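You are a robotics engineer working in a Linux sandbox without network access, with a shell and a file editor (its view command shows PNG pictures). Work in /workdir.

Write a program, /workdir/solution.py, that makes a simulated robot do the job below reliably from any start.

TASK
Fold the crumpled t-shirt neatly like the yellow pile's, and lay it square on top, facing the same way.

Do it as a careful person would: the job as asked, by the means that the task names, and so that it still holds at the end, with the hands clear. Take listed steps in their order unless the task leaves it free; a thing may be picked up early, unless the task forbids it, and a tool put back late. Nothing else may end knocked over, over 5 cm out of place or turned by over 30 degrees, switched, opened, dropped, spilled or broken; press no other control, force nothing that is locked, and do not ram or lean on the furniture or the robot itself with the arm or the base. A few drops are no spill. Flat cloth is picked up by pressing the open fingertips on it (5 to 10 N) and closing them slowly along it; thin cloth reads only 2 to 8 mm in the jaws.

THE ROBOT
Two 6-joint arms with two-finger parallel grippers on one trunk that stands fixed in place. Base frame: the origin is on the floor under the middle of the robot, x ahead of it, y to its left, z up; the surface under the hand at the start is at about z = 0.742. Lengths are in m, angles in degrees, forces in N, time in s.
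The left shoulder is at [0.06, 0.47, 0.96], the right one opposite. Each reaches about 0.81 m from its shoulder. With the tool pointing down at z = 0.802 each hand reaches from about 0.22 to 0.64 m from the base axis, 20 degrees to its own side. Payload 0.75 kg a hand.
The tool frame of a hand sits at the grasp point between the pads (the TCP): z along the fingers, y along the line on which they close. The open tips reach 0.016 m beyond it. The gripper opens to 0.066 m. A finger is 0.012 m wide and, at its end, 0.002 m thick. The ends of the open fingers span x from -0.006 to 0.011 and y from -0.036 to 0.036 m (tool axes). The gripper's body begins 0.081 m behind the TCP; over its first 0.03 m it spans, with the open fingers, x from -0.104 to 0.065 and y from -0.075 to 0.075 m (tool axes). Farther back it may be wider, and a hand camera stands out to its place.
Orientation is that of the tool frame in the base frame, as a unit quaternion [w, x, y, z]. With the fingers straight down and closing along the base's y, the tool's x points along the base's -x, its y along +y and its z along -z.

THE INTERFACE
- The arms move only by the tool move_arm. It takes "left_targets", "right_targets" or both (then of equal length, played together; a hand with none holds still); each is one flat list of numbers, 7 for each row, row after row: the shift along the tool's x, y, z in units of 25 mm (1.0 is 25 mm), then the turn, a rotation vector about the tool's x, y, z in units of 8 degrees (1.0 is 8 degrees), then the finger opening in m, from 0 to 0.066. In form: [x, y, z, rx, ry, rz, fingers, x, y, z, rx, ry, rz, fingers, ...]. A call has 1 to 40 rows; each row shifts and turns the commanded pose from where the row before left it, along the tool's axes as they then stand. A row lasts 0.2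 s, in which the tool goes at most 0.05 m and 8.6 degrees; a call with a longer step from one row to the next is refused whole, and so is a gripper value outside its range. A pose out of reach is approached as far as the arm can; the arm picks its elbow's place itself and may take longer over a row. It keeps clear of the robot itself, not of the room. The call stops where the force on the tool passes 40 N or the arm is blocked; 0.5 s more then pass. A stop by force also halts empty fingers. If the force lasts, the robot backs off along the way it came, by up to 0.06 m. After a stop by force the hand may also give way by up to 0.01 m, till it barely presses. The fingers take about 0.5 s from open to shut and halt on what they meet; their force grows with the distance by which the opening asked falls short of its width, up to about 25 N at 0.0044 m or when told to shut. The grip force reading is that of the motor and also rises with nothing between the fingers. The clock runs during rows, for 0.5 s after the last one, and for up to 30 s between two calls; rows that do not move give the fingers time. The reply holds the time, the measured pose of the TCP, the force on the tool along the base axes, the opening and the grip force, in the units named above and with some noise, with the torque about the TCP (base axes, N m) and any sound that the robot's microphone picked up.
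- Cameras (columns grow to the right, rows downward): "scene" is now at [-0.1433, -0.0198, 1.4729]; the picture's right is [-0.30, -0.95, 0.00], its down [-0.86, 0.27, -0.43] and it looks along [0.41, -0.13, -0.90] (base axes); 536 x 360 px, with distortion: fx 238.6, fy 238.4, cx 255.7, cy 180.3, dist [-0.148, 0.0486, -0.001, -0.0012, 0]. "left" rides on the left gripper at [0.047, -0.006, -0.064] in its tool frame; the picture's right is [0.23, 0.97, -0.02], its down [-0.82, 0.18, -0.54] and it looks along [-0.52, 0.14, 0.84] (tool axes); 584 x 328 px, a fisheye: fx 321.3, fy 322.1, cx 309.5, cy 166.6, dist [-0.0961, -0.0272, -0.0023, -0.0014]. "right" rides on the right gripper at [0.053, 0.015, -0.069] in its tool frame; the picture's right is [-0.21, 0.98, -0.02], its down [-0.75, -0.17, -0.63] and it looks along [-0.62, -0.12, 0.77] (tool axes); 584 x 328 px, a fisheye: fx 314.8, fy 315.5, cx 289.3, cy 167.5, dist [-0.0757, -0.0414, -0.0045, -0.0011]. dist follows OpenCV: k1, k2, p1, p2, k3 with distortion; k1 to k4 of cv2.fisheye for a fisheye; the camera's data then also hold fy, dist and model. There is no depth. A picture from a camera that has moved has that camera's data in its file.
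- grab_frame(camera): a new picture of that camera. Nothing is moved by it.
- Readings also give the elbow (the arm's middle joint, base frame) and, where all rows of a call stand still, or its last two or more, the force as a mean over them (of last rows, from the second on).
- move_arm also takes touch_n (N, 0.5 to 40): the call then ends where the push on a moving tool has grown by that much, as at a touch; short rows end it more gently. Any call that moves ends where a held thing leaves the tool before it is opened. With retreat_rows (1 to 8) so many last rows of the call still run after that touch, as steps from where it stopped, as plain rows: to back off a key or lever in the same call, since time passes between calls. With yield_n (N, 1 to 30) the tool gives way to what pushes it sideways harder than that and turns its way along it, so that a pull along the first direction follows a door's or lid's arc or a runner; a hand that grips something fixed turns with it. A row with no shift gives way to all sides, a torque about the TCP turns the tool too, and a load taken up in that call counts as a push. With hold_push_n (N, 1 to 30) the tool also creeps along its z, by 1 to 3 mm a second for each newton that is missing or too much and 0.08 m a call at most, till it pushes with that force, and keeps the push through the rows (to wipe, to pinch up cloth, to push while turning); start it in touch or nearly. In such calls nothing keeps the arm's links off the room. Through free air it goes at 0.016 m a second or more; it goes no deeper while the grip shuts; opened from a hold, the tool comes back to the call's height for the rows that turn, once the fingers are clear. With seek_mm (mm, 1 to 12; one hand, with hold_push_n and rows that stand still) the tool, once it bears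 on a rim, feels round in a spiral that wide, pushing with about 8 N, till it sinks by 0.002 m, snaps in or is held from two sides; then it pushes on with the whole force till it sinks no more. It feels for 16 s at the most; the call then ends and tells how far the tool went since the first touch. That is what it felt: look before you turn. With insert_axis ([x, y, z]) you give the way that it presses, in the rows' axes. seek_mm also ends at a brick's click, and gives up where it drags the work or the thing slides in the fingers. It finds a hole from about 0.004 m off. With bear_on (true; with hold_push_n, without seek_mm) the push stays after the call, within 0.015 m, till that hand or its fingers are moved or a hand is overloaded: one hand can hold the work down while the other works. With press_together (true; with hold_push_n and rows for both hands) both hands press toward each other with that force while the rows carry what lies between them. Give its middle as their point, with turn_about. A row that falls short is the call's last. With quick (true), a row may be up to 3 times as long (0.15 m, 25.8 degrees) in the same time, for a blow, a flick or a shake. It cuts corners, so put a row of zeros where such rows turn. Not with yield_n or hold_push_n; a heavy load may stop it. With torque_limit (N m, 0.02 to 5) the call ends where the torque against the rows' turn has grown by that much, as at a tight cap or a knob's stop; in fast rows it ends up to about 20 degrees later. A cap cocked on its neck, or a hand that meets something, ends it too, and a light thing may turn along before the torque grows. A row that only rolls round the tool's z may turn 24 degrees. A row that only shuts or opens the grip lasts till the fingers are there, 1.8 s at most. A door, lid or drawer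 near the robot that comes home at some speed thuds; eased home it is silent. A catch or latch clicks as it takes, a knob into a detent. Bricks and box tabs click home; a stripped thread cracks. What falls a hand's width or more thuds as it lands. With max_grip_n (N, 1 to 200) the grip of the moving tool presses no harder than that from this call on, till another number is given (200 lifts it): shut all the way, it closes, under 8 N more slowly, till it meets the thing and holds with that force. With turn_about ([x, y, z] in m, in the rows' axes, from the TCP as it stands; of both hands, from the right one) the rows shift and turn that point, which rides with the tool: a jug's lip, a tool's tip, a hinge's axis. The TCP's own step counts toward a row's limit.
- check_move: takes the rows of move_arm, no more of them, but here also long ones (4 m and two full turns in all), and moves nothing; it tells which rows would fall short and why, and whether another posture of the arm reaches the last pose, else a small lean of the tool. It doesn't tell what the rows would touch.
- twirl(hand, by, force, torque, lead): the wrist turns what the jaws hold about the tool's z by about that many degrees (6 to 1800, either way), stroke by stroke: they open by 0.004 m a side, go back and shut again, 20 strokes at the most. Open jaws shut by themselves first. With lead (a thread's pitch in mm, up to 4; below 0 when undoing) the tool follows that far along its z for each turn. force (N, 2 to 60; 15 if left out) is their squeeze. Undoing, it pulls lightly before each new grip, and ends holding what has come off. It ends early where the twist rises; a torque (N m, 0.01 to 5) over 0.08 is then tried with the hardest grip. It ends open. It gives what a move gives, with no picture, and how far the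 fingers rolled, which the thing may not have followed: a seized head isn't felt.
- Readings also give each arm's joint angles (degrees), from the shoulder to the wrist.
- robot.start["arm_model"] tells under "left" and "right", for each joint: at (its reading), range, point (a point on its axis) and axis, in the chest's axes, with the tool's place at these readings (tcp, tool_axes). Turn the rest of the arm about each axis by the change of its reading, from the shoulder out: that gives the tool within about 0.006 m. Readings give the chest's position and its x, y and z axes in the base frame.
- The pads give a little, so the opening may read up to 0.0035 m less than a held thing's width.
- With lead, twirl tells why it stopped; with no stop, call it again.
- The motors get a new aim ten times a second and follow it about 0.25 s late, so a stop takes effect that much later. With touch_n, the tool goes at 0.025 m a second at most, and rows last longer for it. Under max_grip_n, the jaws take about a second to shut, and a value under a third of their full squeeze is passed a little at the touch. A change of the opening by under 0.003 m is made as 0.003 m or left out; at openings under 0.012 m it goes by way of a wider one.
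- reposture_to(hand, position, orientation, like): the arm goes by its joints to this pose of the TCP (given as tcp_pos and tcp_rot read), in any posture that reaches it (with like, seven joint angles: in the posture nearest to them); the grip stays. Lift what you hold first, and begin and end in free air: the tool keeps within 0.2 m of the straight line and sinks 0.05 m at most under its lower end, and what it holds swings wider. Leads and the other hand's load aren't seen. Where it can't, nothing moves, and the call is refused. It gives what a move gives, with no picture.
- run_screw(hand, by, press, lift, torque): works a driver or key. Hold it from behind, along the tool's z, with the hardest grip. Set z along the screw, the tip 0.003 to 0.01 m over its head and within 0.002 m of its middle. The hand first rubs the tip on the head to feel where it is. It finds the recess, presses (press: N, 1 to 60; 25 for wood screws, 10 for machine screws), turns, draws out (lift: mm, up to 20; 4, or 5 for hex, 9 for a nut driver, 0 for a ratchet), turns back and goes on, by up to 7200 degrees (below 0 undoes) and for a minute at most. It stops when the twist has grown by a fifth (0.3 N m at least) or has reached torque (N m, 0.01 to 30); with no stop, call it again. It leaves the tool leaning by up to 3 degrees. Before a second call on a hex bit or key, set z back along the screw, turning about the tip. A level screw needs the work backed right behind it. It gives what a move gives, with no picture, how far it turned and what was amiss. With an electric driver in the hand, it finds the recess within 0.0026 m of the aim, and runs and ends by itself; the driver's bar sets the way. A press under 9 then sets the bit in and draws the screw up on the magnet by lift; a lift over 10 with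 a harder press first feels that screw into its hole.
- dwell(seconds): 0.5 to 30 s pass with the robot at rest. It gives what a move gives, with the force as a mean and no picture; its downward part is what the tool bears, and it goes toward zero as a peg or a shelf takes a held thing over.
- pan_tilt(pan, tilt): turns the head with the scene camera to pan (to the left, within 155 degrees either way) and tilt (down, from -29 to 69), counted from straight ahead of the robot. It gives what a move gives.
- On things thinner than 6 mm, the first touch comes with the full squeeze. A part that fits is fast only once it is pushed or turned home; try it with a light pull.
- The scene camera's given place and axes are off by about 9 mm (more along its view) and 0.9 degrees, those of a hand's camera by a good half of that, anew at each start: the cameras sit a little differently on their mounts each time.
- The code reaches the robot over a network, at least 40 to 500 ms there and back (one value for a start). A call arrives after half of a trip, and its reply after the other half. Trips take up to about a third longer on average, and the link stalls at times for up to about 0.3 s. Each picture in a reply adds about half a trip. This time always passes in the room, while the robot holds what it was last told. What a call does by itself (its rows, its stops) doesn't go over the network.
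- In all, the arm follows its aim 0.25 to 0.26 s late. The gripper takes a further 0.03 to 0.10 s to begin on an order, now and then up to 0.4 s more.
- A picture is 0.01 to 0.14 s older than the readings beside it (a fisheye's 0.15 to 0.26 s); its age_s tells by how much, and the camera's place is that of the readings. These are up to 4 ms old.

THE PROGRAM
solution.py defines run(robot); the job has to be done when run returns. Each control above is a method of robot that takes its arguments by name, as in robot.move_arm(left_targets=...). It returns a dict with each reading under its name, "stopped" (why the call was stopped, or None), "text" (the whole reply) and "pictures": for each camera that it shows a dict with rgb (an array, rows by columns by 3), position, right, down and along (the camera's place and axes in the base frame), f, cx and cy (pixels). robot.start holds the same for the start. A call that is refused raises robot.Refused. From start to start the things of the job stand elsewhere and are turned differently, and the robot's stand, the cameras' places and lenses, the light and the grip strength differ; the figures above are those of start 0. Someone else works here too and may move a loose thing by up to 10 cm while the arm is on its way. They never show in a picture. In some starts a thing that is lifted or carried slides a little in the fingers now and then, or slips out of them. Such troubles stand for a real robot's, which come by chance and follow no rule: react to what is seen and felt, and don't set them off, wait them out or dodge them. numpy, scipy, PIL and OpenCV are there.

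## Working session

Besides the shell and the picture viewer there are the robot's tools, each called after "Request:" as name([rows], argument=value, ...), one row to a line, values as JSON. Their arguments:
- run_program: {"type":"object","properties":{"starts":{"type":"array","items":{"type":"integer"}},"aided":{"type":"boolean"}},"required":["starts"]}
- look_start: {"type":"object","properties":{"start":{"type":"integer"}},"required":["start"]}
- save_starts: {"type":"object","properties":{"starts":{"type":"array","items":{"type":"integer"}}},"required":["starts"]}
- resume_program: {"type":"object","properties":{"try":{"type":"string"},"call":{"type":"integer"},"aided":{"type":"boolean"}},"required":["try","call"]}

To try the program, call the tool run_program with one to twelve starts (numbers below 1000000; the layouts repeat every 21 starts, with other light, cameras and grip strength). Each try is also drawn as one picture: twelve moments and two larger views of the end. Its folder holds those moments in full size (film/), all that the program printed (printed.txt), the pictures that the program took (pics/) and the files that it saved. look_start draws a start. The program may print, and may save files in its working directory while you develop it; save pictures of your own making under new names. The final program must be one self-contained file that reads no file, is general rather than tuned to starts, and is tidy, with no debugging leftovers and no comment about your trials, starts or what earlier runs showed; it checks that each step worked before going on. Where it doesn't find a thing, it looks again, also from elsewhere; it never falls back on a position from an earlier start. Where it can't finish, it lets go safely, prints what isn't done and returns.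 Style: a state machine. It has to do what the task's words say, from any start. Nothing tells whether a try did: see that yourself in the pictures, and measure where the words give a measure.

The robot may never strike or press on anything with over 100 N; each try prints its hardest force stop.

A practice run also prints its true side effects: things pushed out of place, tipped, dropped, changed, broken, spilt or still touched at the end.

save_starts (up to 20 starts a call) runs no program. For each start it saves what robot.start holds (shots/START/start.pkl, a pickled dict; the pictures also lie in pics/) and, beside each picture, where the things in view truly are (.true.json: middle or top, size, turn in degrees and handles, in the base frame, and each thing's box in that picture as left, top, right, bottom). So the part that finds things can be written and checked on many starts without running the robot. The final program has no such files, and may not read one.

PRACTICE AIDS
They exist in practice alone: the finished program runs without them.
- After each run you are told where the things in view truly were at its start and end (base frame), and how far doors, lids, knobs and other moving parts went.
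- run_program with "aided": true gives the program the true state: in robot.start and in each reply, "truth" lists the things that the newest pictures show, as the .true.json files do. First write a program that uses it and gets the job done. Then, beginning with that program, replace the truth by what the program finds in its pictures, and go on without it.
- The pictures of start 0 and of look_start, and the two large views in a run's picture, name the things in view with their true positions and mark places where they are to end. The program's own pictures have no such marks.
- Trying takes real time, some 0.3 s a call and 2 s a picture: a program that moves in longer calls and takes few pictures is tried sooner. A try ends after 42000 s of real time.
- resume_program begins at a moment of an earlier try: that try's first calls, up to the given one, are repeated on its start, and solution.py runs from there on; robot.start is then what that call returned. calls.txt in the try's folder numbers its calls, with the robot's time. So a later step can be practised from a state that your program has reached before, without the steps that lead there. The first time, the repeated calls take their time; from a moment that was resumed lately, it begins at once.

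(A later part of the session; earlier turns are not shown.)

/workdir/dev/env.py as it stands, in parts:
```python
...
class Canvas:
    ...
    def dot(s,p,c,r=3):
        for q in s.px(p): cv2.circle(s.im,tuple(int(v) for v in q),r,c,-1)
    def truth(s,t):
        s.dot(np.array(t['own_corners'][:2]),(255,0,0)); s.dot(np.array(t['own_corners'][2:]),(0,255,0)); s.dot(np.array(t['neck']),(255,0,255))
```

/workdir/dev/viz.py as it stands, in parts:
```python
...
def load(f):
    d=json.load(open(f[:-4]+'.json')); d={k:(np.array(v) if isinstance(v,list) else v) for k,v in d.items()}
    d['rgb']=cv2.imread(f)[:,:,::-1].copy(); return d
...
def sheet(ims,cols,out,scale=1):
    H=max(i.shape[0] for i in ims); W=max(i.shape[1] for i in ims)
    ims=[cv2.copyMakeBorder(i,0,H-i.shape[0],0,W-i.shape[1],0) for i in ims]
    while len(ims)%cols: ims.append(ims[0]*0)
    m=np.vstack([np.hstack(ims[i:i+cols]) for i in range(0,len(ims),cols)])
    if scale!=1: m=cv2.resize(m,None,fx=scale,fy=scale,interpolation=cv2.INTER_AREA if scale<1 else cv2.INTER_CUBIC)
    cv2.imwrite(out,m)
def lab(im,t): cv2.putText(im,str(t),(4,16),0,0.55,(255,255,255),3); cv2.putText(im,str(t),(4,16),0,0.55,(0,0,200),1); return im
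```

```bash
cd /workdir && cat src/00_head.py src/10_arms.py src/20_camera.py
```

```text
"""Spread out a crumpled t-shirt, fold it and lay it square on the pile of folded ones."""
import cv2
import numpy as np
from scipy import ndimage
from scipy.optimize import least_squares
from scipy.spatial import cKDTree
from scipy.spatial.transform import Rotation

LEFT, RIGHT = HANDS = ("left", "right")
OTHER = {LEFT: RIGHT, RIGHT: LEFT}
UP = np.array([0.0, 0.0, 1.0])


class Setback(Exception):
    """A step did not work: the job goes on from a fresh look at the table."""


class Failure(Exception):
    """The job can't be finished."""


def unit(v):
    return np.asarray(v, float) / (np.linalg.norm(v) + 1e-12)


def heading(v):
    return float(np.degrees(np.arctan2(v[1], v[0])))


def direction(angle):
    return np.array([np.cos(np.radians(angle)), np.sin(np.radians(angle))])


def turn2(angle):
    c, s = direction(angle)
    return np.array([[c, -s], [s, c]])


def wrap(angle, period=360.0):
    return (angle + period / 2) % period - period / 2


def at(xy, z):
    return np.array([xy[0], xy[1], z], float)


# ---------------------------------------------------------------- arms

SHOULDER = {LEFT: np.array([0.06, 0.47, 0.96]), RIGHT: np.array([0.06, -0.47, 0.96])}
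UPPER_ARM, FOREARM, WRIST_TO_TCP, TIP = 0.3058, 0.30, 0.20, 0.016
LOWEST_UPPER_ARM = np.radians(11)
TIP_IN_TOOL = np.array([0.002, 0.0, TIP])
STAND_EDGE = 0.245      # the fingertips stay ahead of this x when low, clear of the robot's stand
MAX_PITCH = 44          # leaning farther, the hand's body would touch the table
SHUT, WIDE = 0.0, 0.066


def waypoint(xy, z, yaw, pitch, opening):
    """Fingertip place, the heading square to the closing line, the fingers' lean toward it, the opening."""
    return np.array([xy[0], xy[1], z, yaw, pitch, opening], float)


def changed(point, xy=None, z=None, yaw=None, pitch=None, opening=None):
    old = (point[:2], *point[2:])
    return waypoint(*(o if n is None else n for o, n in zip(old, (xy, z, yaw, pitch, opening))))


def bearing(hand, xy):
    return heading(np.asarray(xy[:2]) - SHOULDER[hand][:2])


def leaning(toward, angles):
    axis = at(direction(toward - 90), 0)
    return Rotation.from_rotvec(np.multiply.outer(np.radians(angles), axis)).as_matrix()


def tool_axes(yaw, pitch):
    c, s = direction(yaw)
    return leaning(yaw, pitch) @ np.array([[-c, -s, 0], [-s, c, 0], [0, 0, -1]])


def spare_reach(hand, tip, rot):
    wrist = tip - (WRIST_TO_TCP + TIP) * rot[..., 2] - SHOULDER[hand]
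    out, up = np.hypot(wrist[..., 0], wrist[..., 1]), wrist[..., 2]
    rise = np.maximum(np.arctan2(up, out), LOWEST_UPPER_ARM)
    beyond_elbow = np.hypot(out - UPPER_ARM * np.cos(rise), up - UPPER_ARM * np.sin(rise))
    return FOREARM - beyond_elbow - 0.014


def tool_pose(hand, point):
    """TCP place and axes for a waypoint; the hand leans outward as far as its reach calls for."""
    tip, rot = point[:3], tool_axes(point[3], point[4])
    if spare_reach(hand, tip, rot) < 0:
        angles = np.arange(0.0, 130.0, 2.0)
        spare = spare_reach(hand, tip, leaning(bearing(hand, tip), angles) @ rot)
        best = int(spare.argmax()) + 1
        rot = leaning(bearing(hand, tip), np.interp(0, np.maximum.accumulate(spare[:best]), angles[:best])) @ rot
    return tip - rot @ TIP_IN_TOOL, rot


def stance(hand, tip, yaw=None, pitch=0.0):
    """The yaw and pitch nearest to those wished that set both fingertips down at a place, or None."""
    out = bearing(hand, tip)
    wish = out if yaw is None else yaw
    if tip[0] < STAND_EDGE:
        return None
    options = []
    pitches = np.arange(-MAX_PITCH, MAX_PITCH + 1.0, 2.0)
    for y in wish + np.arange(-90.0, 91.0, 5.0):
        fits = pitches[spare_reach(hand, tip, tool_axes(y, pitches)) >= 0]
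        if len(fits) and abs(y - out) < 160:
            p = fits[np.abs(fits - pitch).argmin()]
            options.append(((y - wish) ** 2 + 3 * (p - pitch) ** 2, y, p))
    return min(options)[1:] if options else None


class Arms:
    """Moves the hands along waypoints given in the base frame."""

    def __init__(self, robot):
        self.robot, self.reading = robot, robot.start
        self.offset = {hand: np.zeros(2) for hand in HANDS}
        self.sent = {hand: self.read_pose(hand) for hand in HANDS}
        self.goal = {}
        for hand in HANDS:
            tip = self.tip(hand)
            self.goal[hand] = waypoint(tip, tip[2], heading(self.sent[hand][1][:, 1]) - 90, 0, min(self.width(hand), WIDE))

    def read_pose(self, hand):
        w, x, y, z = self.reading[hand + "_tcp_rot"]
        return np.array(self.reading[hand + "_tcp_pos"]), Rotation.from_quat([x, y, z, w]).as_matrix()

    def tip(self, hand):
        pos, rot = self.read_pose(hand)
        return pos + rot @ TIP_IN_TOOL + at(self.offset[hand], 0)

    def width(self, hand):
        return self.reading[hand + "_gripper_width"]

    def force(self, hand):
        return np.array(self.reading[hand + "_ft_force"])

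    def holds(self, hand):
        return self.goal[hand][5] == SHUT and 0.0007 < self.width(hand) < 0.03

    def move(self, paths, speed=0.22, smooth=False, **options):
        """Plays the hands' paths together. Returns whether they were followed to the end."""
        spin = 22.0 if options.get("quick") else 7.5
        paths = {hand: np.array([self.goal[hand], *path]) for hand, path in paths.items()}
        count = len(next(iter(paths.values())))
        pieces = [slice(0, count)] if smooth else [slice(i, i + 2) for i in range(count - 1)]
        steps = []
        for piece in pieces:
            steps += self.sampled({hand: path[piece] for hand, path in paths.items()}, 0.2 * speed, spin)
        return self.play(steps, **options)

    @staticmethod
    def sampled(paths, stride, spin):
        """One waypoint a row for each hand, evenly paced."""
        def along(path, t):
            i = min(int(t), len(path) - 2)
            return changed(path[i] + (t - i) * (path[i + 1] - path[i]), opening=path[i + 1][5])

        last = len(next(iter(paths.values()))) - 1
        fine = np.linspace(0, last, max(4 * last, 24) + 1)
        cost = np.full(len(fine) - 1, 1e-6)
        for hand, path in paths.items():
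            places, axes = zip(*(tool_pose(hand, along(path, t)) for t in fine))
            rots = Rotation.from_matrix(np.array(axes))
            cost = np.maximum(cost, np.linalg.norm(np.diff(places, axis=0), axis=1) / stride)
            cost = np.maximum(cost, np.degrees((rots[:-1].inv() * rots[1:]).magnitude()) / spin)
        total = np.r_[0, np.cumsum(cost)]
        times = np.interp(np.linspace(0, total[-1], int(np.ceil(total[-1])) + 1)[1:], total, fine)
        return [{hand: along(path, t) for hand, path in paths.items()} for t in times]

    def play(self, steps, **options):
        """Sends one row for each step, or more where a step is too long for one."""
        scale = 3 if options.get("quick") else 1
        hands = list(steps[0])
        rows = {hand: [] for hand in hands}
        for step in steps:
            moves = {}
            for hand in hands:
                pos, rot = tool_pose(hand, step[hand])
                moves[hand] = (pos - at(self.offset[hand], 0) - self.sent[hand][0],
                               Rotation.from_matrix(self.sent[hand][1].T @ rot).as_rotvec(degrees=True))
            parts = int(max(max(np.linalg.norm(s) / 0.049, np.linalg.norm(t) / 8.4) for s, t in moves.values()) / scale) + 1
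            for hand, (shift, turn) in moves.items():
                for _ in range(parts):
                    pos, rot = self.sent[hand]
                    rows[hand].append([*(rot.T @ shift / parts / 0.025), *(turn / parts / 8), step[hand][5]])
                    self.sent[hand] = pos + shift / parts, rot @ Rotation.from_rotvec(turn / parts, degrees=True).as_matrix()
                self.goal[hand] = step[hand]
        for first in range(0, len(rows[hands[0]]), 40):
            targets = {hand + "_targets": np.ravel(rows[hand][first:first + 40]).tolist() for hand in hands}
            try:
                self.reading = self.robot.move_arm(**targets, **options)
            except self.robot.Refused as refusal:
                self.resume_from_readings(hands)
                raise Setback(f"a move was refused ({refusal})") from None
            astray = [hand for hand in hands if self.reading["stopped"] or f"{hand} hand out of reach" in self.reading["text"]]
            if astray:
                self.resume_from_readings(hands)
                return False
        return True

    def resume_from_readings(self, hands):
        for hand in hands:
            self.sent[hand] = self.read_pose(hand)
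            tip = self.tip(hand)
            self.goal[hand] = changed(self.goal[hand], xy=tip, z=tip[2])


# ---------------------------------------------------------------- camera

def project(cam, points):
    """Pixels of base-frame points in the scene camera."""
    q = (np.asarray(points, float) - cam["position"]) @ np.array([cam["right"], cam["down"], cam["along"]]).T
    k1, k2, p1, p2, k3 = cam["dist"]
    a, b = q[..., 0] / q[..., 2], q[..., 1] / q[..., 2]
    r2 = a * a + b * b
    s = 1 + r2 * (k1 + r2 * (k2 + r2 * k3))
    x = a * s + 2 * p1 * a * b + p2 * (r2 + 2 * a * a)
    y = b * s + p1 * (r2 + 2 * b * b) + 2 * p2 * a * b
    return np.stack([cam["f"] * x + cam["cx"], cam["fy"] * y + cam["cy"]], -1)


def nudged(cam, turn, shift):
    rot = Rotation.from_rotvec(turn).as_matrix()
    return {**cam, "position": cam["position"] + shift, **{k: rot @ cam[k] for k in ("right", "down", "along")}}


def find_fingers(cam, empty_rgb, pos, rot, width):
    """How many pixels the open fingertips lie from where the readings put them, or None."""
    zoom, half, search = 4, 60, 24
    corner = np.round(project(cam, pos)).astype(int) - half
    centre = tuple(float(v) for v in corner + half - 0.5)
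    now, before = (cv2.getRectSubPix(np.ascontiguousarray(rgb), (2 * half, 2 * half), centre).astype(np.float32)
                   for rgb in (cam["rgb"], empty_rgb))
    darker = now.sum(2) < 0.7 * before.sum(2)
    if darker.sum() < 100:
        return None
    span = before - 0.9 * np.median(now[darker], 0)
    cover = np.clip((((before - now) * span).sum(2) / ((span * span).sum(2) + 50) - 0.15) / 0.75, 0, 1)
    cover = cv2.resize(cover.astype(np.float32), None, fx=zoom, fy=zoom)

    def draw(canvas, points):
        uv = (project(cam, pos + points @ rot.T) - corner + 0.5) * zoom - 0.5
        cv2.fillConvexPoly(canvas, cv2.convexHull(np.round(uv * 16).astype(np.int32)), 1, cv2.LINE_8, 4)

    def section(xs, thickness, z, side):
        return np.array([[x, side * (width / 2 + t), z] for x in xs for t in (0, thickness)])

    shape, weight = np.zeros((2,) + cover.shape, np.uint8)
    for side in (1, -1):
        tip, root = section((0.0, 0.005), 0.002, TIP, side), section((-0.014, 0.014), 0.02, -0.03, side)
        draw(shape, np.vstack([tip, root, root - 0.05 * UP]))
        draw(weight, np.vstack([tip, 0.4 * tip + 0.6 * root]))
    weight = cv2.dilate(weight, disc(14))
    x, y, w, h = cv2.boundingRect(weight)
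    shape = cv2.GaussianBlur(shape.astype(np.float32), (0, 0), 0.6 * zoom)[y:y + h, x:x + w]
    weight = weight[y:y + h, x:x + w].astype(np.float32)
    x0, y0 = max(x - search * zoom, 0), max(y - search * zoom, 0)
    window = cover[y0:y + h + search * zoom, x0:x + w + search * zoom]
    misfit, _, best, _ = cv2.minMaxLoc(cv2.matchTemplate(window, shape, cv2.TM_SQDIFF, mask=weight))
    return (np.array(best) + [x0 - x, y0 - y]) / zoom if misfit / weight.sum() < 0.11 else None


def fit_camera(cam, sightings):
    """The camera's true pose and each arm's offset, from sightings (hand, fingertips as read, pixel)."""
    def model(x):
        return nudged(cam, x[:3] * np.radians(0.9), x[3:6] * 0.009), {LEFT: x[6:8] * 0.005, RIGHT: x[8:] * 0.005}

    def misses(x):
        true_cam, offset = model(x)
        return np.array([project(true_cam, tip + at(offset[hand], 0)) - uv for hand, tip, uv in sightings])

    x = least_squares(lambda x: np.r_[misses(x).ravel() / 0.5, x], np.zeros(10), loss="soft_l1", f_scale=2).x
    return *model(x), float(np.median(np.linalg.norm(misses(x), axis=1)))


def disc(radius):
    return cv2.getStructuringElement(cv2.MORPH_ELLIPSE, (2 * radius + 1, 2 * radius + 1))
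```

```bash
cd /workdir && cat src/30_cloth.py src/40_bench.py
```

```text
# ---------------------------------------------------------------- the table from above

CELL = 0.0025
GRID = np.stack(np.meshgrid(np.arange(0.12, 1.0, CELL), np.arange(-0.82, 0.72, CELL), indexing="ij"), -1)


def cells_to_xy(cells):
    """Base-frame places of OpenCV (column, row) points of a top view."""
    return GRID[0, 0] + np.reshape(cells, (-1, 2))[:, ::-1] * CELL


def filled(polygon):
    cells = np.round((np.asarray(polygon) - GRID[0, 0])[:, ::-1] / CELL).astype(np.int32)
    return cv2.fillPoly(np.zeros(GRID.shape[:2], np.uint8), [cells], 1) > 0


def grown(mask, cells):
    change = cv2.dilate if cells > 0 else cv2.erode
    return change(mask.astype(np.uint8), disc(abs(cells))) > 0


def blobs(mask, least_area):
    """Connected parts, the largest first."""
    labels, count = ndimage.label(mask)
    sizes = np.bincount(labels.ravel(), minlength=count + 1)[1:] * CELL ** 2
    return [labels == i + 1 for i in np.argsort(-sizes) if sizes[i] >= least_area]


def outline_of(mask):
    contours, _ = cv2.findContours(mask.astype(np.uint8), cv2.RETR_EXTERNAL, cv2.CHAIN_APPROX_NONE)
    return cells_to_xy(max(contours, key=len))


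def hull_of(points):
    return cv2.convexHull(np.asarray(points, np.float32))[:, 0].astype(float)


def area_of(mask):
    return mask.sum() * CELL ** 2


class TopView:
    """A scene picture redrawn on a level plane, sorted by colour."""

    def __init__(self, cam, z):
        self.cam, self.z = cam, z
        uv = project(cam, np.dstack([GRID, np.full(GRID.shape[:2], z)])).astype(np.float32)
        self.rgb = cv2.GaussianBlur(cv2.remap(cam["rgb"].astype(np.float32), uv[..., 0], uv[..., 1], cv2.INTER_LINEAR), (0, 0), 0.7)
        r, g, b = np.moveaxis(self.rgb / (self.rgb.sum(2, keepdims=True) + 15), 2, 0)
        mats = blobs(grown(grown((b - r > 0.06) & (self.rgb[..., 2] > 0.7 * np.percentile(self.rgb[..., 2], 60)), -2), 2), 0.03)
        if not mats:
            raise Setback("the table is not in view")
        mat = np.any(mats, axis=0)
        self.table = filled(hull_of(GRID[mat]))
        warm = (r - b > 0.09) & (g - b > 0.055) & grown(self.table, 4)
        if not warm.any():
            raise Setback("no shirt is in view")
        self.red = (r > 1.35 * np.median(r[warm] / g[warm]) * g) & (r - b > 0.09)
        self.yellow = warm & ~self.red
        dim = self.rgb[..., 0] < 0.72 * np.median(self.rgb[warm][:, 0])
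        self.dark = dim & ~warm & ~self.red & (b - g < np.median((b - g)[mat]) - 0.035)

    def cloth(self, leave_out=None):
        """Pieces of yellow cloth with their prints, the largest first."""
        yellow = self.yellow if leave_out is None else self.yellow & ~leave_out
        pieces = []
        for blob in blobs(grown(grown(yellow, -2), 2), 0.006):
            inside = filled(hull_of(outline_of(blob)))
            printed = grown(grown((self.red | self.dark) & inside, -2), 3) & inside
            piece = ndimage.binary_fill_holes(blob | printed | (yellow & grown(blob, 2)))
            pieces.append(blobs(piece, 0)[0])
        return pieces

    def suns(self, within):
        return [GRID[blob].mean(0) for blob in blobs(self.red & within, 0.0003)]

    def seen_at(self, points, z):
        """Where points of height z appear in this view."""
        eye = self.cam["position"]
        return eye[:2] + (np.asarray(points) - eye[:2]) * (eye[2] - self.z) / (eye[2] - z)


# ---------------------------------------------------------------- the pile

# A folded shirt's top in its own frame (toward the collar, to its left), up to scale.
FOLDED_SIZE = np.array([0.220, 0.182])
FOLDED_HALF = [(0.092, 0.0), (0.106, 0.052), (0.096, 0.064), (0.088, 0.089), (-0.10, 0.089), (-0.11, 0.075)]
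FOLDED_OUTLINE = np.array(FOLDED_HALF + [(u, -v) for u, v in FOLDED_HALF[:0:-1]])
PRINT_SUN = np.array([-0.004, 0.0])
PRINT_HILLS = np.array([(-0.069, 0.056), (-0.024, 0.028), (-0.024, 0.014), (-0.043, -0.003), (-0.022, -0.02), (-0.069, -0.059)])


def resampled(polygon, spacing):
    closed = np.vstack([polygon, polygon[:1]])
    return np.vstack([np.linspace(a, b, int(np.linalg.norm(b - a) / spacing) + 1, endpoint=False)
                      for a, b in zip(closed, closed[1:])])


def depth_map(mask):
    """A function that tells how far inside the mask points lie (negative: outside)."""
    inner, outer = (cv2.distanceTransform(m.astype(np.uint8), cv2.DIST_L2, 5) for m in (mask, ~mask))
    depth = np.where(mask, inner - 0.5, 0.5 - outer).astype(float) * CELL
    return lambda points: ndimage.map_coordinates(depth, ((np.atleast_2d(points) - GRID[0, 0]) / CELL).T, order=1, mode="nearest")


class Pile:
    def __init__(self, centre, facing, scale, top):
        self.centre, self.facing, self.scale, self.top = np.asarray(centre), facing, scale, top

    def place(self, points):
        return self.centre + self.scale * np.asarray(points) @ turn2(self.facing).T

    def cover(self, view, table_z):
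        """The part of a view that the pile takes up."""
        rim = self.place(FOLDED_OUTLINE)
        return grown(filled(hull_of(np.vstack([view.seen_at(rim, self.top), view.seen_at(rim, table_z)]))), 5)


def find_pile(view):
    """The folded shirt whose print and outline show in a view of its top's plane, or None."""
    pieces = view.cloth()
    if not pieces:
        return None
    cloth = np.any(pieces, axis=0)
    in_cloth = depth_map(cloth)
    rim, ridge = resampled(FOLDED_OUTLINE, 0.01), resampled(PRINT_HILLS, 0.008)
    outward = np.array([unit(v) for v in np.roll(rim, -1, 0) - np.roll(rim, 1, 0)]) @ turn2(-90).T
    found = []
    for sun in view.suns(cloth):
        hills = blobs(view.dark & grown(cloth, -3) & (np.linalg.norm(GRID - sun, axis=2) < 0.1), 0.0015)
        if not hills:
            continue
        facing = heading(sun - GRID[hills[0]].mean(0))
        in_hills = depth_map(hills[0])
        skyline = outward @ turn2(facing).T @ unit(sun - view.cam["position"][:2]) > 0.15

        def misses(x):
            pile = Pile(x[:2], np.degrees(x[2]), x[3], view.z)
            depth = in_cloth(pile.place(rim))
            return np.r_[np.where(skyline, depth, np.minimum(depth, 0)), in_hills(pile.place(ridge)),
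                         4 * (pile.place(PRINT_SUN) - sun)]

        fit = least_squares(misses, [*sun, np.radians(facing), 1.0], loss="cauchy", f_scale=0.003, x_scale=[1, 1, 10, 10])
        misfit = np.minimum(np.abs(fit.fun), 0.01).mean()
        if misfit < 0.003 and 0.85 < fit.x[3] < 1.15:
            found.append((misfit, Pile(fit.x[:2], float(np.degrees(fit.x[2])), fit.x[3], view.z)))
    return min(found, key=lambda f: f[0])[1] if found else None


# ---------------------------------------------------------------- the loose shirt

# A flat t-shirt in its own frame (from the hem to the collar, to its side), up to scale and shear.
SHIRT_LENGTH = 0.41
HEM, ARMPIT, CUFF, SHOULDER_SEAM = (0.0, 0.145), (0.215, 0.145), (0.255, 0.225), (0.365, 0.135)
SHIRT_HALF = [HEM, ARMPIT, (0.205, 0.18), CUFF, (0.32, 0.18), SHOULDER_SEAM, (0.395, 0.065), (SHIRT_LENGTH, 0.052)]
SHIRT_OUTLINE = resampled(np.array(SHIRT_HALF + [(0.398, 0.0)] + [(u, -v) for u, v in SHIRT_HALF[::-1]]), 0.025)
SHIRT_MIDDLE, SHIRT_SUN, SHIRT_AREA = np.array([0.205, 0.0]), np.array([0.299, 0.0]), 0.128
RAYS = np.array([direction(a) for a in np.arange(0, 360, 4)])


def radii(starts, ends):
    """How far each ray from the origin goes until it has crossed the last of these segments."""
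    edge = ends - starts
    cross = np.outer(RAYS[:, 0], edge[:, 1]) - np.outer(RAYS[:, 1], edge[:, 0]) + 1e-12
    reach = (starts[:, 0] * edge[:, 1] - starts[:, 1] * edge[:, 0]) / cross
    share = (np.outer(RAYS[:, 1], starts[:, 0]) - np.outer(RAYS[:, 0], starts[:, 1])) / cross
    return np.where((share >= -1e-6) & (share <= 1 + 1e-6), reach, 0).max(1)


def past_crease(points, crease):
    return (np.asarray(points) - SHIRT_MIDDLE) @ direction(np.degrees(crease[0])) - crease[1]


def creased(points, crease):
    """Shirt points about its middle, with all that lies past a crease (angle, distance) turned over."""
    over = np.maximum(past_crease(points, crease), 0)
    return np.asarray(points) - SHIRT_MIDDLE - 2 * np.multiply.outer(over, direction(np.degrees(crease[0])))


def creased_edges(crease):
    """The segments that bound a shirt with one crease."""
    past = past_crease(SHIRT_OUTLINE, crease)
    cuts = np.flatnonzero(past * np.roll(past, -1) < 0)
    share = (past[cuts] / (past[cuts] - np.roll(past, -1)[cuts]))[:, None]
    on_crease = SHIRT_OUTLINE[cuts] * (1 - share) + np.roll(SHIRT_OUTLINE, -1, 0)[cuts] * share
    loop, chord = creased(np.insert(SHIRT_OUTLINE, cuts + 1, on_crease, axis=0), crease), on_crease - SHIRT_MIDDLE
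    return np.vstack([loop, chord]), np.vstack([np.roll(loop, -1, 0), np.roll(chord, -1, 0)])


def profile_centre(starts, ends):
    centre = starts.mean(0)
    for _ in range(3):
        r = radii(starts - centre, ends - centre)
        centre = centre + 2 / 3 * (r ** 3) @ RAYS / (r ** 2).sum()
    return centre


def crease_library():
    creases = [(0.0, 1.0)] + [(a, d) for a in np.radians(np.arange(0, 360, 10)) for d in np.arange(0.008, 0.21, 0.016)]
    library = []
    for crease in creases:
        starts, ends = creased_edges(crease)
        centre = profile_centre(starts, ends)
        library.append((crease, centre, radii(starts - centre, ends - centre)))
    return library


class Lie:
    """One reading of how the shirt lies: its place, turn, stretch and shear, and one crease."""

    def __init__(self, x):
        self.x, self.crease, self.cost = x, x[6:8], 0.0
        self.axes = turn2(np.degrees(x[2])) @ np.array([[1 + x[3], x[5]], [x[5], 1 + x[4]]])

    def place(self, points):
        return self.x[:2] + creased(points, self.crease) @ self.axes.T

    def clearance(self, point):
        """How far a point of the shirt lies from the layer across the crease (negative: overlapped)."""
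        twin = np.asarray(point) - 2 * past_crease(point, self.crease) * direction(np.degrees(self.crease[0]))
        return -cv2.pointPolygonTest(SHIRT_OUTLINE.astype(np.float32), tuple(float(v) for v in twin), True)


def read_lies(outline, sun, library):
    """Readings of the shirt's outline (and of its print's sun, if seen), the best first."""
    rim = outline[::3]
    centre = profile_centre(rim, np.roll(rim, -1, 0))
    seen = radii(rim - centre, np.roll(rim, -1, 0) - centre)
    profiles = np.array([profile for _, _, profile in library])
    suns = np.array([creased(SHIRT_SUN, crease) - middle for crease, middle, _ in library])
    shrink = np.clip(seen.mean() / profiles.mean(1), 0.92, 1.02)[:, None]
    step = 360 / len(RAYS)
    rough = np.array([np.abs(np.roll(seen, -k) - shrink * profiles).mean(1) for k in range(len(RAYS))])
    if sun is not None:
        rough += 0.08 * np.array([np.linalg.norm(centre + suns @ turn2(k * step).T - sun, axis=1) for k in range(len(RAYS))])

    def misses(x):
        lie = Lie(x)
        starts, ends = (x[:2] - centre + p @ lie.axes.T for p in creased_edges(lie.crease))
        print_miss = np.zeros(2) if sun is None else (lie.place(SHIRT_SUN) - sun) / 0.008
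        return np.r_[(radii(starts, ends) - seen) / 0.006, np.tile(print_miss, 3), np.tile((x[3:6] + [0.01, 0.02, 0]) / 0.045, 4)]

    def guess(turn, entry):
        crease, middle, _ = library[entry]
        return Lie(np.array([*(centre - turn2(turn * step) @ middle), np.radians(turn * step), -0.02, -0.02, 0, *crease]))

    marks = np.array([HEM, CUFF, np.multiply(HEM, [1, -1]), np.multiply(CUFF, [1, -1])])
    guesses = [guess(int(rough[:, 0].argmin()), 0)]
    for index in np.argsort(rough, axis=None)[:600]:
        new = guess(*np.unravel_index(index, rough.shape))
        if len(guesses) < 14 and all(np.abs(new.place(marks) - old.place(marks)).max() > 0.07 for old in guesses):
            guesses.append(new)
    lies = []
    for first in guesses:
        fit = least_squares(misses, first.x, loss="soft_l1", x_scale=[1, 1, 5, 5, 5, 5, 8, 1], max_nfev=20, ftol=1e-3)
        lies.append(Lie(fit.x))
        lies[-1].cost = fit.cost
    return sorted(lies, key=lambda lie: lie.cost)


# ---------------------------------------------------------------- looking, touching, pinching

ROUGH_TABLE_Z = 0.742
PARKED = {LEFT: waypoint((0.27, 0.52), 1.04, 0, 0, WIDE), RIGHT: waypoint((0.27, -0.60), 1.06, 0, 0, WIDE)}
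SIGHTING_PLACES = [{LEFT: (0.30, 0.38), RIGHT: (0.32, -0.48)}, {LEFT: (0.55, 0.33), RIGHT: (0.30, -0.22)},
                   {LEFT: (0.42, 0.30), RIGHT: (0.35, -0.03)}, {LEFT: (0.45, 0.10), RIGHT: (0.52, -0.25)},
                   {LEFT: (0.29, 0.10), RIGHT: (0.58, -0.48)}]


class Bench:
    """The robot at the table: what it has measured there and its basic handling of cloth."""

    def __init__(self, robot):
        self.robot, self.arms = robot, Arms(robot)
        self.cam = self.pile = self.view = None
        self.table_z, self.pile_height = ROUGH_TABLE_Z, 0.04

    def picture(self):
        picture = self.robot.grab_frame(camera="scene")["pictures"]["scene"]
        return {**(self.cam or picture), "rgb": picture["rgb"]}

    def over(self, xy, height, yaw, pitch=0.0, opening=SHUT):
        return waypoint(xy, self.table_z + height, yaw, pitch, opening)

    def go(self, paths, **options):
        if not self.arms.move(paths, **options):
            raise Setback(f"a move fell short ({self.arms.reading['stopped'] or 'out of reach'})")

    def park(self):
        goal = self.arms.goal
        away = [hand for hand in HANDS if np.linalg.norm(goal[hand][:3] - PARKED[hand][:3]) > 0.01]
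        if away:
            self.go({hand: [changed(goal[hand], z=max(goal[hand][2], self.table_z + 0.12)),
                            changed(PARKED[hand], opening=goal[hand][5])] for hand in away}, speed=0.4, quick=True)

    def look(self):
        """Looks at the table with the hands out of the way. Returns the loose shirt's mask."""
        self.park()
        cam = self.picture()
        self.view = TopView(cam, self.table_z + 0.005)
        self.pile = find_pile(TopView(cam, self.table_z + self.pile_height)) or self.pile
        if self.pile is None:
            raise Setback("the pile is not in view")
        pieces = self.view.cloth(self.pile.cover(self.view, self.table_z))
        if not pieces:
            raise Setback("the loose shirt is not in view")
        return pieces[0]

    def calibrate(self):
        """Shows the fingertips to the scene camera at several places to find its true pose."""
        self.cam = None
        self.arms.offset = {hand: np.zeros(2) for hand in HANDS}
        self.park()
        empty, sightings = self.picture(), []
        for places in SIGHTING_PLACES:
            self.go({hand: [self.over(xy, 0.115, 0, 0, WIDE)] for hand, xy in places.items()})
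            cam = self.picture()
            for hand in HANDS:
                pos, rot = self.arms.read_pose(hand)
                shift = find_fingers(cam, empty["rgb"], pos, rot, self.arms.width(hand))
                if shift is not None:
                    sightings.append((hand, self.arms.tip(hand), project(cam, self.arms.tip(hand)) + shift))
        if min(sum(s[0] == hand for s in sightings) for hand in HANDS) < 3:
            raise Setback("the fingertips were not seen")
        cam, offset, misfit = fit_camera(empty, sightings)
        if misfit > 2:
            raise Setback("the fingertips' sightings don't agree")
        self.cam, self.arms.offset = cam, offset

    def touch(self, hand, xy, highest, lowest):
        """The height of what lies at a place, by two touches that agree."""
        pose = stance(hand, at(xy, self.table_z + lowest))
        if pose is None:
            raise Setback("a place to touch is out of reach")
        self.go({hand: [self.over(xy, highest + 0.06, *pose, 0.03), self.over(xy, highest, *pose, 0.03)]})
        heights = [np.inf]
        for _ in range(8):
            if self.arms.move({hand: [self.over(xy, lowest, *pose, 0.03)]}, touch_n=4):
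                break
            heights.append(self.arms.tip(hand)[2])
            if abs(heights[-1] - heights[-2]) < 0.0015:
                return heights[-1]
        raise Setback("nothing was felt where a surface should be")

    def pinch(self, grips, opening=0.035, height=0.0):
        """Pinches cloth; grips gives (place, yaw, pitch) by hand. With no height, the tips press on the table."""
        arms = self.arms

        def above(hand, lift, correction=(0, 0)):
            xy, yaw, pitch = grips[hand]
            return self.over(xy + correction, height + lift, yaw, pitch, opening)

        self.go({hand: [above(hand, 0.10)] for hand in grips}, speed=0.4, quick=True)
        self.go({hand: [above(hand, 0.025)] for hand in grips})
        lag = {hand: above(hand, 0.025)[:3] - arms.tip(hand) for hand in grips}
        skid = {hand: 0.003 * direction(bearing(hand, grips[hand][0])) for hand in grips}
        self.go({hand: [above(hand, 0.003 + lag[hand][2], lag[hand][:2] - skid[hand])] for hand in grips}, speed=0.08)
        still = {hand: arms.goal[hand] for hand in grips}
        shut = {hand: changed(still[hand], opening=SHUT) for hand in grips}
        if height:
            arms.play([shut])
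        else:
            arms.play([still, still, still, shut], hold_push_n=6)
        arms.resume_from_readings(list(grips))
        if not all(arms.holds(hand) for hand in grips):
            raise Setback("a pinch came up empty")

    def let_go(self, opening=0.04):
        """Opens the shut hands and draws them back along their fingers."""
        goal = self.arms.goal
        hands = [hand for hand in HANDS if goal[hand][5] == SHUT]
        if hands:
            clear = {hand: goal[hand][:3] - 0.06 * tool_pose(hand, goal[hand])[1][:, 2] for hand in hands}
            self.go({hand: [changed(goal[hand], opening=opening),
                            changed(goal[hand], xy=clear[hand], z=clear[hand][2], opening=opening)] for hand in hands})
```

```bash
cd /workdir && cat dev/e5.py dev/wrap.py dev/env.py dev/viz.py dev/build.sh dev/mkvar.py
```

```text
def mirrored(point, side): return np.multiply(point, [1, side])

def tip_grip(mask, toward, inset=0.018):
    pts = GRID[mask]; end = pts[(pts @ toward).argmax()]
    near = pts[np.linalg.norm(pts - end, axis=1) < 0.05]
    return end + inset * unit(near.mean(0) - end)

def corner_grip(mask, lie, point, outward, side, inset=0.02):
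    p = lie.place(mirrored(point, side)); d = unit(p - lie.place(mirrored(np.array(point) - 0.005 * unit(outward), side)))
    return tip_grip(mask & (np.linalg.norm(GRID - p, axis=2) < 0.07), d, inset)

def edge_grip(mask, p, inset=0.015):
    rim = outline_of(grown(mask, -int(inset / CELL)))
    return rim[np.linalg.norm(rim - p, axis=1).argmin()]

def run(robot):
    b = Bench(robot); arms = b.arms; lib = crease_library()
    var = VARIANTS[int(round(robot.start['pictures']['scene']['f'] * 10))]
    print('VARIANT', var)
    robot.pan_tilt(pan=-5, tilt=50)
    b.calibrate(); mask = b.look()
    b.table_z = b.touch(LEFT, np.array([0.4, 0.36]), 0.025, -0.025)
    b.pile_height = b.touch(RIGHT, b.pile.place([0.02, 0]), 0.075, 0.005) - b.table_z
    print('TABLE', b.table_z, b.pile_height)
    def grip(h, xy, z=0):
        s = stance(h, at(xy, b.table_z + z)); return s and (xy, *s)
    def trail(h, xy, height=0):
        b.pinch({h: grip(h, xy, height)}, 0.05 if height else 0.035, height)
        g = arms.goal[h]
        a, e = ((0.36, -0.13, 0.52), (0.38, 0.40)) if h == LEFT else ((0.3, 0.18, 0.42), (0.48, -0.06))
        b.go({h: [changed(g, z=g[2] + 0.1), b.over(a[:2], a[2], bearing(h, a)), b.over(e, 0.03, bearing(h, a))]})
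        b.let_go()
    def spread(grips, length, rise, hang, fling):
        b.pinch(grips)
        y0 = np.clip(b.pile.place(FOLDED_OUTLINE)[:, 1].max() + 0.075, -0.17, -0.02)
        def both(*pts): return {LEFT: [b.over((x - rise * k, y0 + length), h + rise * (1 - k), -40) for x, h, k in pts], RIGHT: [b.over((x, y0), h, 45) for x, h, k in pts]}
        up = both((0.38 if fling else 0.6, hang + 0.04, 0))
        b.go({h: [changed(arms.goal[h], z=b.table_z + 0.12), up[h][0]] for h in HANDS})
        b.picture()
        if fling:
            P = both((0.44, hang + 0.04, 0), (0.58, hang + 0.04, 0), (0.70, hang + 0.02, 0), (0.70, hang - 0.10, 0.2), (0.64, hang - 0.21, 0.5), (0.57, 0.11, 0.7), (0.51, 0.09, 0.8), (0.46, 0.07, 0.9), (0.41, 0.055, 1), (0.37, 0.04, 1), (0.34, 0.025, 1), (0.32, 0.012, 1))
            arms.play([{h: P[h][i] for h in HANDS} for i in range(len(P[LEFT]))], quick=True)
        else:
            b.go(both((0.71, hang + 0.02, 0)))
            b.go(both((0.69, hang - 0.02, 0), (0.56, hang * 0.62, 0), (0.42, 0.09, 0.3), (0.32, 0.012, 1)), smooth=True)
        b.let_go()
    trails = sides = 0
    for it in range(8):
      try:
        mask = b.look(); su = b.view.suns(mask); area = area_of(mask)
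        if sides == 3 or it == 7: break
        lie = read_lies(outline_of(mask), su[0] if su else None, lib)[0] if area > 0.062 else None
        print('LOOK', it, round(area, 3), lie and round(lie.cost))
        opts = []; tops = []
        if lie and lie.cost < 140:
            for side in (1, -1):
                for name in (var[0], 'shoulder', 'cuff'):
                    pt = CUFF if name == 'cuff' else SHOULDER_SEAM
                    if lie.clearance(mirrored(pt, side)) < (0.02 if area < 0.11 else -0.03) or abs(depth_map(mask)(lie.place(mirrored(pt, side)))[0]) > 0.025: continue
                    L = grip(LEFT, corner_grip(mask, lie, CUFF, (-0.3, 1), side) if name == 'cuff' else edge_grip(mask, lie.place(mirrored(pt, side))))
                    if not L: continue
                    tops.append(L)
                    if lie.clearance(mirrored(HEM, side)) < -0.035 or abs(depth_map(mask)(lie.place(mirrored(HEM, side)))[0]) > 0.035: continue
                    R = grip(RIGHT, corner_grip(mask, lie, HEM, (-1, 1), side))
                    if R and L[0][1] - R[0][1] > 0.1: opts.append((0.3 * (name != var[0]) + (L[0][0] + R[0][0]) * (-1 if su else 1), name, {LEFT: L, RIGHT: R}))
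        if opts:
            _, name, grips = min(opts, key=lambda o: o[0]); print('ACTION side', name)
            spread(grips, *((0.28, 0.07) if name == 'cuff' else (0.335, 0.0)), 0.36, var[1]); sides += 1; trails = 0
        elif trails >= 2:
            print('ACTION diag')
            g = {LEFT: grip(LEFT, tip_grip(mask, [0, 1])), RIGHT: grip(RIGHT, tip_grip(mask, [0, -1]))}
            spread(g, np.linalg.norm(g[LEFT][0] - g[RIGHT][0]), 0, 0.28, False); trails = 0
        elif tops:
            print('ACTION trail top'); trail(LEFT, tops[0][0]); trails = 2
        elif trails == 1:
            print('ACTION trail tip'); pts = GRID[mask]; far = pts[np.linalg.norm(pts - last, axis=1).argmax()]
            trail(LEFT, tip_grip(mask, unit(far - last))); trails = 2
        else:
            print('ACTION trail heap'); eye = b.cam['position']; c = GRID[mask].mean(0); c = c + (eye[:2] - c) * 0.03 / 0.75
            h = LEFT if grip(LEFT, c, 0.03) else RIGHT
            trail(h, c, 0.032 if area < 0.05 else 0); trails = 1; last = np.array((0.38, 0.40) if h == LEFT else (0.48, -0.06))
      except Setback as e:
        print('SETBACK', e); b.let_go()


# ======== practice logging ========
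import pickle as _pickle, time as _time, builtins as _bi
np.set_printoptions(precision=3, suppress=True, linewidth=200)
_EV = []
def print(*a, **k):
    with open('log.txt', 'a') as f: _bi.print(*a, file=f)
def note(kind, **k):
    _EV.append(dict(kind=kind, **k)); _pickle.dump(_EV, open('ev.pkl', 'wb'))
class _Proxy:
    def __init__(s, r): s._r = r; s.n = 0; s.truth = None; s.t = r.start.get('t', 0); s.w0 = _time.time()
    def __getattr__(s, name):
        f = getattr(s._r, name)
        if name in ('start', 'Refused'): return f
        def g(**k):
            r = f(**k); s.n += 1; s.t = r.get('t', s.t)
            if name == 'grab_frame':
                s.truth = r.get('truth')
            if name == 'move_arm':
                hs = [h for h in HANDS if h + '_targets' in k]
                odd = [l for l in r['text'].split('\n') if not l.startswith(('left_', 'right_', 'chest', 'head', 't:', 'left joints', 'right joints', 'stops so far'))]
                print(f"  #{s.n} t={s.t} w={_time.time()-s.w0:.0f} rows={len(k[hs[0]+'_targets'])//7}", {a: b for a, b in k.items() if 'targets' not in a} or '', odd or '')
                for h in hs:
                    A = _ARMS[0]
                    print('      ', h[0], 'goal', A.goal[h][:5], 'err', np.round((np.array(r[h+'_tcp_pos']) - A.sent[h][0]) * 1e3), 'F', r[h+'_ft_force'], 'w', r[h+'_gripper_width'], r[h+'_grasp_force'])
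            return {a: b for a, b in r.items() if a != 'truth'}
        return g
_ARMS = []
_ai = Arms.__init__
def _ai2(s, r): _ai(s, r); _ARMS[:] = [s]
Arms.__init__ = _ai2
_bp = Bench.picture
def _bp2(s):
    c = _bp(s)
    if s.cam is not None:
        import sys
        who = '/'.join(sys._getframe(i).f_code.co_name for i in (2, 1))
        print(f'  picture {len(_EV)} call #{s.robot.n} {who}')
        note('pic', who=who, cam=c, zt=s.table_z, ph=s.pile_height, off=s.arms.offset, truth=s.robot.truth, n=s.robot.n, t=s.robot.t, goal=dict(s.arms.goal), sent=dict(s.arms.sent),
             pile=None if s.pile is None else (s.pile.centre, s.pile.facing, s.pile.scale, s.pile.top))
    return c
Bench.picture = _bp2
_pi = Bench.pinch
def _pi2(s, grips, *a, **k):
    print('  pinch', grips, a, k); note('pinch', grips=grips); return _pi(s, grips, *a, **k)
Bench.pinch = _pi2
_run = run
def run(robot):
    try: _run(_Proxy(robot))
    except Exception:
        import traceback; print(traceback.format_exc()); raise
import sys,pickle,time; sys.path.insert(0,'/workdir/dev')
from viz import *
for _f in sorted(glob.glob('/workdir/src/*.py')): exec(compile(open(_f).read(),_f,'exec'))
np.set_printoptions(precision=3,suppress=True,linewidth=200)
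class Canvas:
    def __init__(s,cam,z,x=(0.17,0.77),y=(-0.3,0.45),res=0.0025): s.x,s.y,s.res=x,y,res; s.im=top(cam,z,x,y,res)
    def px(s,p): p=np.atleast_2d(p); return np.round(np.stack([(s.y[1]-p[:,1])/s.res,(s.x[1]-p[:,0])/s.res],1)).astype(np.int32)
    def line(s,p,c,closed=True): cv2.polylines(s.im,[s.px(p)],closed,c,1,cv2.LINE_AA)
    def dot(s,p,c,r=3):
        for q in s.px(p): cv2.circle(s.im,tuple(int(v) for v in q),r,c,-1)
    def truth(s,t):
        s.dot(np.array(t['own_corners'][:2]),(255,0,0)); s.dot(np.array(t['own_corners'][2:]),(0,255,0)); s.dot(np.array(t['neck']),(255,0,255))
import json,cv2,numpy as np,glob,os,sys
def load(f):
    d=json.load(open(f[:-4]+'.json')); d={k:(np.array(v) if isinstance(v,list) else v) for k,v in d.items()}
    d['rgb']=cv2.imread(f)[:,:,::-1].copy(); return d
def project(c,P):
    Q=(np.asarray(P,float)-c['position'])@np.array([c['right'],c['down'],c['along']]).T
    k=c['dist']
    if c['model']=='fisheye':
        r=np.hypot(Q[...,0],Q[...,1])+1e-12; t=np.minimum(np.arctan2(r,Q[...,2]),1.25)
        s=t*(1+k[0]*t**2+k[1]*t**4+k[2]*t**6+k[3]*t**8)/r; x=Q[...,0]*s; y=Q[...,1]*s
    else:
        a=Q[...,0]/Q[...,2]; b=Q[...,1]/Q[...,2]; r2=a*a+b*b; s=1+k[0]*r2+k[1]*r2**2+k[4]*r2**3
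        x=a*s+2*k[2]*a*b+k[3]*(r2+2*a*a); y=b*s+k[2]*(r2+2*b*b)+2*k[3]*a*b
    return np.stack([c['f']*x+c['cx'],c['fy']*y+c['cy']],-1)
def top(c,z,x=(0.1,0.95),y=(-0.9,0.8),res=0.003,grid=True):
    X,Y=np.meshgrid(np.arange(x[1],x[0],-res),np.arange(y[1],y[0],-res),indexing='ij')
    uv=project(c,np.stack([X,Y,X*0+z],-1)).astype(np.float32)
    im=cv2.remap(c['rgb'],uv[...,0],uv[...,1],cv2.INTER_CUBIC)[:,:,::-1].copy()
    if grid:
        for gx in np.arange(np.ceil(x[0]*10),x[1]*10+.01)/10:
            for gy in np.arange(np.ceil(y[0]*10),y[1]*10+.01)/10:
                cv2.circle(im,(int(round((y[1]-gy)/res)),int(round((x[1]-gx)/res))),2 if abs(gy)<.01 and abs(gx-.5)<.01 else 1,(255,255,255) if abs(gy)>.01 else (0,0,255),-1)
    return im
def sheet(ims,cols,out,scale=1):
    H=max(i.shape[0] for i in ims); W=max(i.shape[1] for i in ims)
    ims=[cv2.copyMakeBorder(i,0,H-i.shape[0],0,W-i.shape[1],0) for i in ims]
    while len(ims)%cols: ims.append(ims[0]*0)
    m=np.vstack([np.hstack(ims[i:i+cols]) for i in range(0,len(ims),cols)])
    if scale!=1: m=cv2.resize(m,None,fx=scale,fy=scale,interpolation=cv2.INTER_AREA if scale<1 else cv2.INTER_CUBIC)
    cv2.imwrite(out,m)
def lab(im,t): cv2.putText(im,str(t),(4,16),0,0.55,(255,255,255),3); cv2.putText(im,str(t),(4,16),0,0.55,(0,0,200),1); return im
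#!/bin/bash
# build.sh [experiment.py ...] : src + experiment + logging wrapper
cd /workdir; cat src/*.py "$@" dev/wrap.py > solution.py; python3 -m py_compile solution.py
import sys,pickle
starts=eval(sys.argv[1]); V=eval(sys.argv[2])
d={int(round(pickle.load(open(f'/workdir/shots/{s}/start.pkl','rb'))['pictures']['scene']['f']*10)):V[i%len(V)] for i,s in enumerate(starts)}
assert len(d)==len(starts)
open('/workdir/dev/var.py','w').write(f'VARIANTS = {d!r}\n')
```

```bash
cd /workdir && for s in 0 4 11 1 12 7 8 5; do echo "== $s"; grep -E "VARIANT|LOOK|ACTION|SETBACK|TABLE" runs/007_start$s/log.txt | tr '\n' ';'; echo; done
cat > dev/seq.py <<'EOF'
# seq.py RUN starts... : top views of every look
import sys; sys.path.insert(0,'/workdir/dev')
from env import *
run=sys.argv[1]; rows=[]
res=float(os.environ.get('RES',0.004))
for s in sys.argv[2:]:
    ev=pickle.load(open(f'runs/{run}_start{s}/ev.pkl','rb')); ims=[]; cv=None
    for i,e in enumerate(ev):
        if e['kind']=='pic' and 'look' in e['who']:
            cv=Canvas(e['cam'],e['zt']+0.005,x=(0.17,0.80),y=(float(os.environ.get('Y0',-0.3)),0.5),res=res); lab(cv.im,f'{s}:{i}#{e["n"]}'); ims.append(cv.im)
            for t in (e['truth'] or []):
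                if 'own_corners' in t and t.get('lies_open') is not None and os.environ.get('T'): cv.truth(t)
        if e['kind']=='pinch' and cv is not None:
            for h,g in e['grips'].items():
                if g: cv.dot(g[0],(0,0,255) if h=='left' else (0,0,0),2)
    rows.append(ims)
n=max(len(r) for r in rows)
cols=int(os.environ.get('COLS',n))
n=-(-n//cols)*cols
sheet([im for r in rows for im in r+[r[0]*0]*(n-len(r))],cols,'m1.png')
EOF
python3 dev/seq.py 007 0 4 11 1 12 7 8
```

```text
== 0
VARIANT ('cuff', 0);TABLE 0.7422755114379722 0.03759404844110792;LOOK 0 0.033 None;ACTION trail heap;LOOK 1 0.04 None;ACTION trail tip;LOOK 2 0.056 None;ACTION diag;LOOK 3 0.128 150;ACTION trail heap;LOOK 4 0.046 None;ACTION trail tip;LOOK 5 0.058 None;ACTION diag;LOOK 6 0.057 None;ACTION trail heap;
== 4
VARIANT ('cuff', 0);TABLE 0.737578717940776 0.03779862203656392;LOOK 0 0.031 None;ACTION trail heap;LOOK 1 0.05 None;ACTION trail tip;LOOK 2 0.069 90;ACTION diag;LOOK 3 0.09 91;ACTION side shoulder;LOOK 4 0.125 50;ACTION side shoulder;LOOK 5 0.123 78;ACTION side shoulder;
== 11
VARIANT ('cuff', 0);TABLE 0.748974735148344 0.03840091365524545;LOOK 0 0.032 None;ACTION trail heap;LOOK 1 0.039 None;ACTION trail tip;LOOK 2 0.058 None;ACTION diag;LOOK 3 0.054 None;ACTION trail heap;LOOK 4 0.043 None;ACTION trail tip;LOOK 5 0.056 None;ACTION diag;LOOK 6 0.084 89;ACTION side shoulder;
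== 1
VARIANT ('cuff', 1);TABLE 0.7402751580374849 0.03839892516686061;LOOK 0 0.033 None;ACTION trail heap;LOOK 1 0.047 None;ACTION trail tip;LOOK 2 0.067 82;ACTION diag;LOOK 3 0.096 60;ACTION side shoulder;LOOK 4 0.117 78;ACTION side shoulder;LOOK 5 0.119 107;ACTION side shoulder;
== 12
VARIANT ('cuff', 1);TABLE 0.7397746744326941 0.0386106823141118;LOOK 0 0.031 None;ACTION trail heap;LOOK 1 0.046 None;ACTION trail tip;LOOK 2 0.065 63;ACTION side cuff;LOOK 3 0.112 81;ACTION trail top;LOOK 4 0.058 None;ACTION diag;LOOK 5 0.079 54;ACTION side cuff;LOOK 6 0.122 55;ACTION side shoulder;
== 7
VARIANT ('shoulder', 0);TABLE 0.7479688652175347 0.03819854502958964;LOOK 0 0.033 None;ACTION trail heap;LOOK 1 0.055 None;ACTION trail tip;LOOK 2 0.066 124;ACTION diag;LOOK 3 0.139 88;ACTION trail top;LOOK 4 0.048 None;ACTION diag;SETBACK a pinch came up empty;LOOK 5 0.047 None;ACTION diag;LOOK 6 0.104 50;ACTION side shoulder;
== 8
VARIANT ('shoulder', 1);TABLE 0.7329821769598992 0.037900216810881626;LOOK 0 0.032 None;ACTION trail heap;LOOK 1 0.044 None;ACTION trail tip;LOOK 2 0.059 None;ACTION diag;LOOK 3 0.055 None;ACTION trail heap;LOOK 4 0.046 None;ACTION trail tip;LOOK 5 0.059 None;ACTION diag;SETBACK a pinch came up empty;LOOK 6 0.059 None;ACTION diag;SETBACK a pinch came up empty;
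== 5
VARIANT ('cuff', 1);TABLE 0.7328710463294741 0.037205522781844635;LOOK 0 0.031 None;ACTION trail heap;LOOK 1 0.051 None;ACTION trail tip;
```

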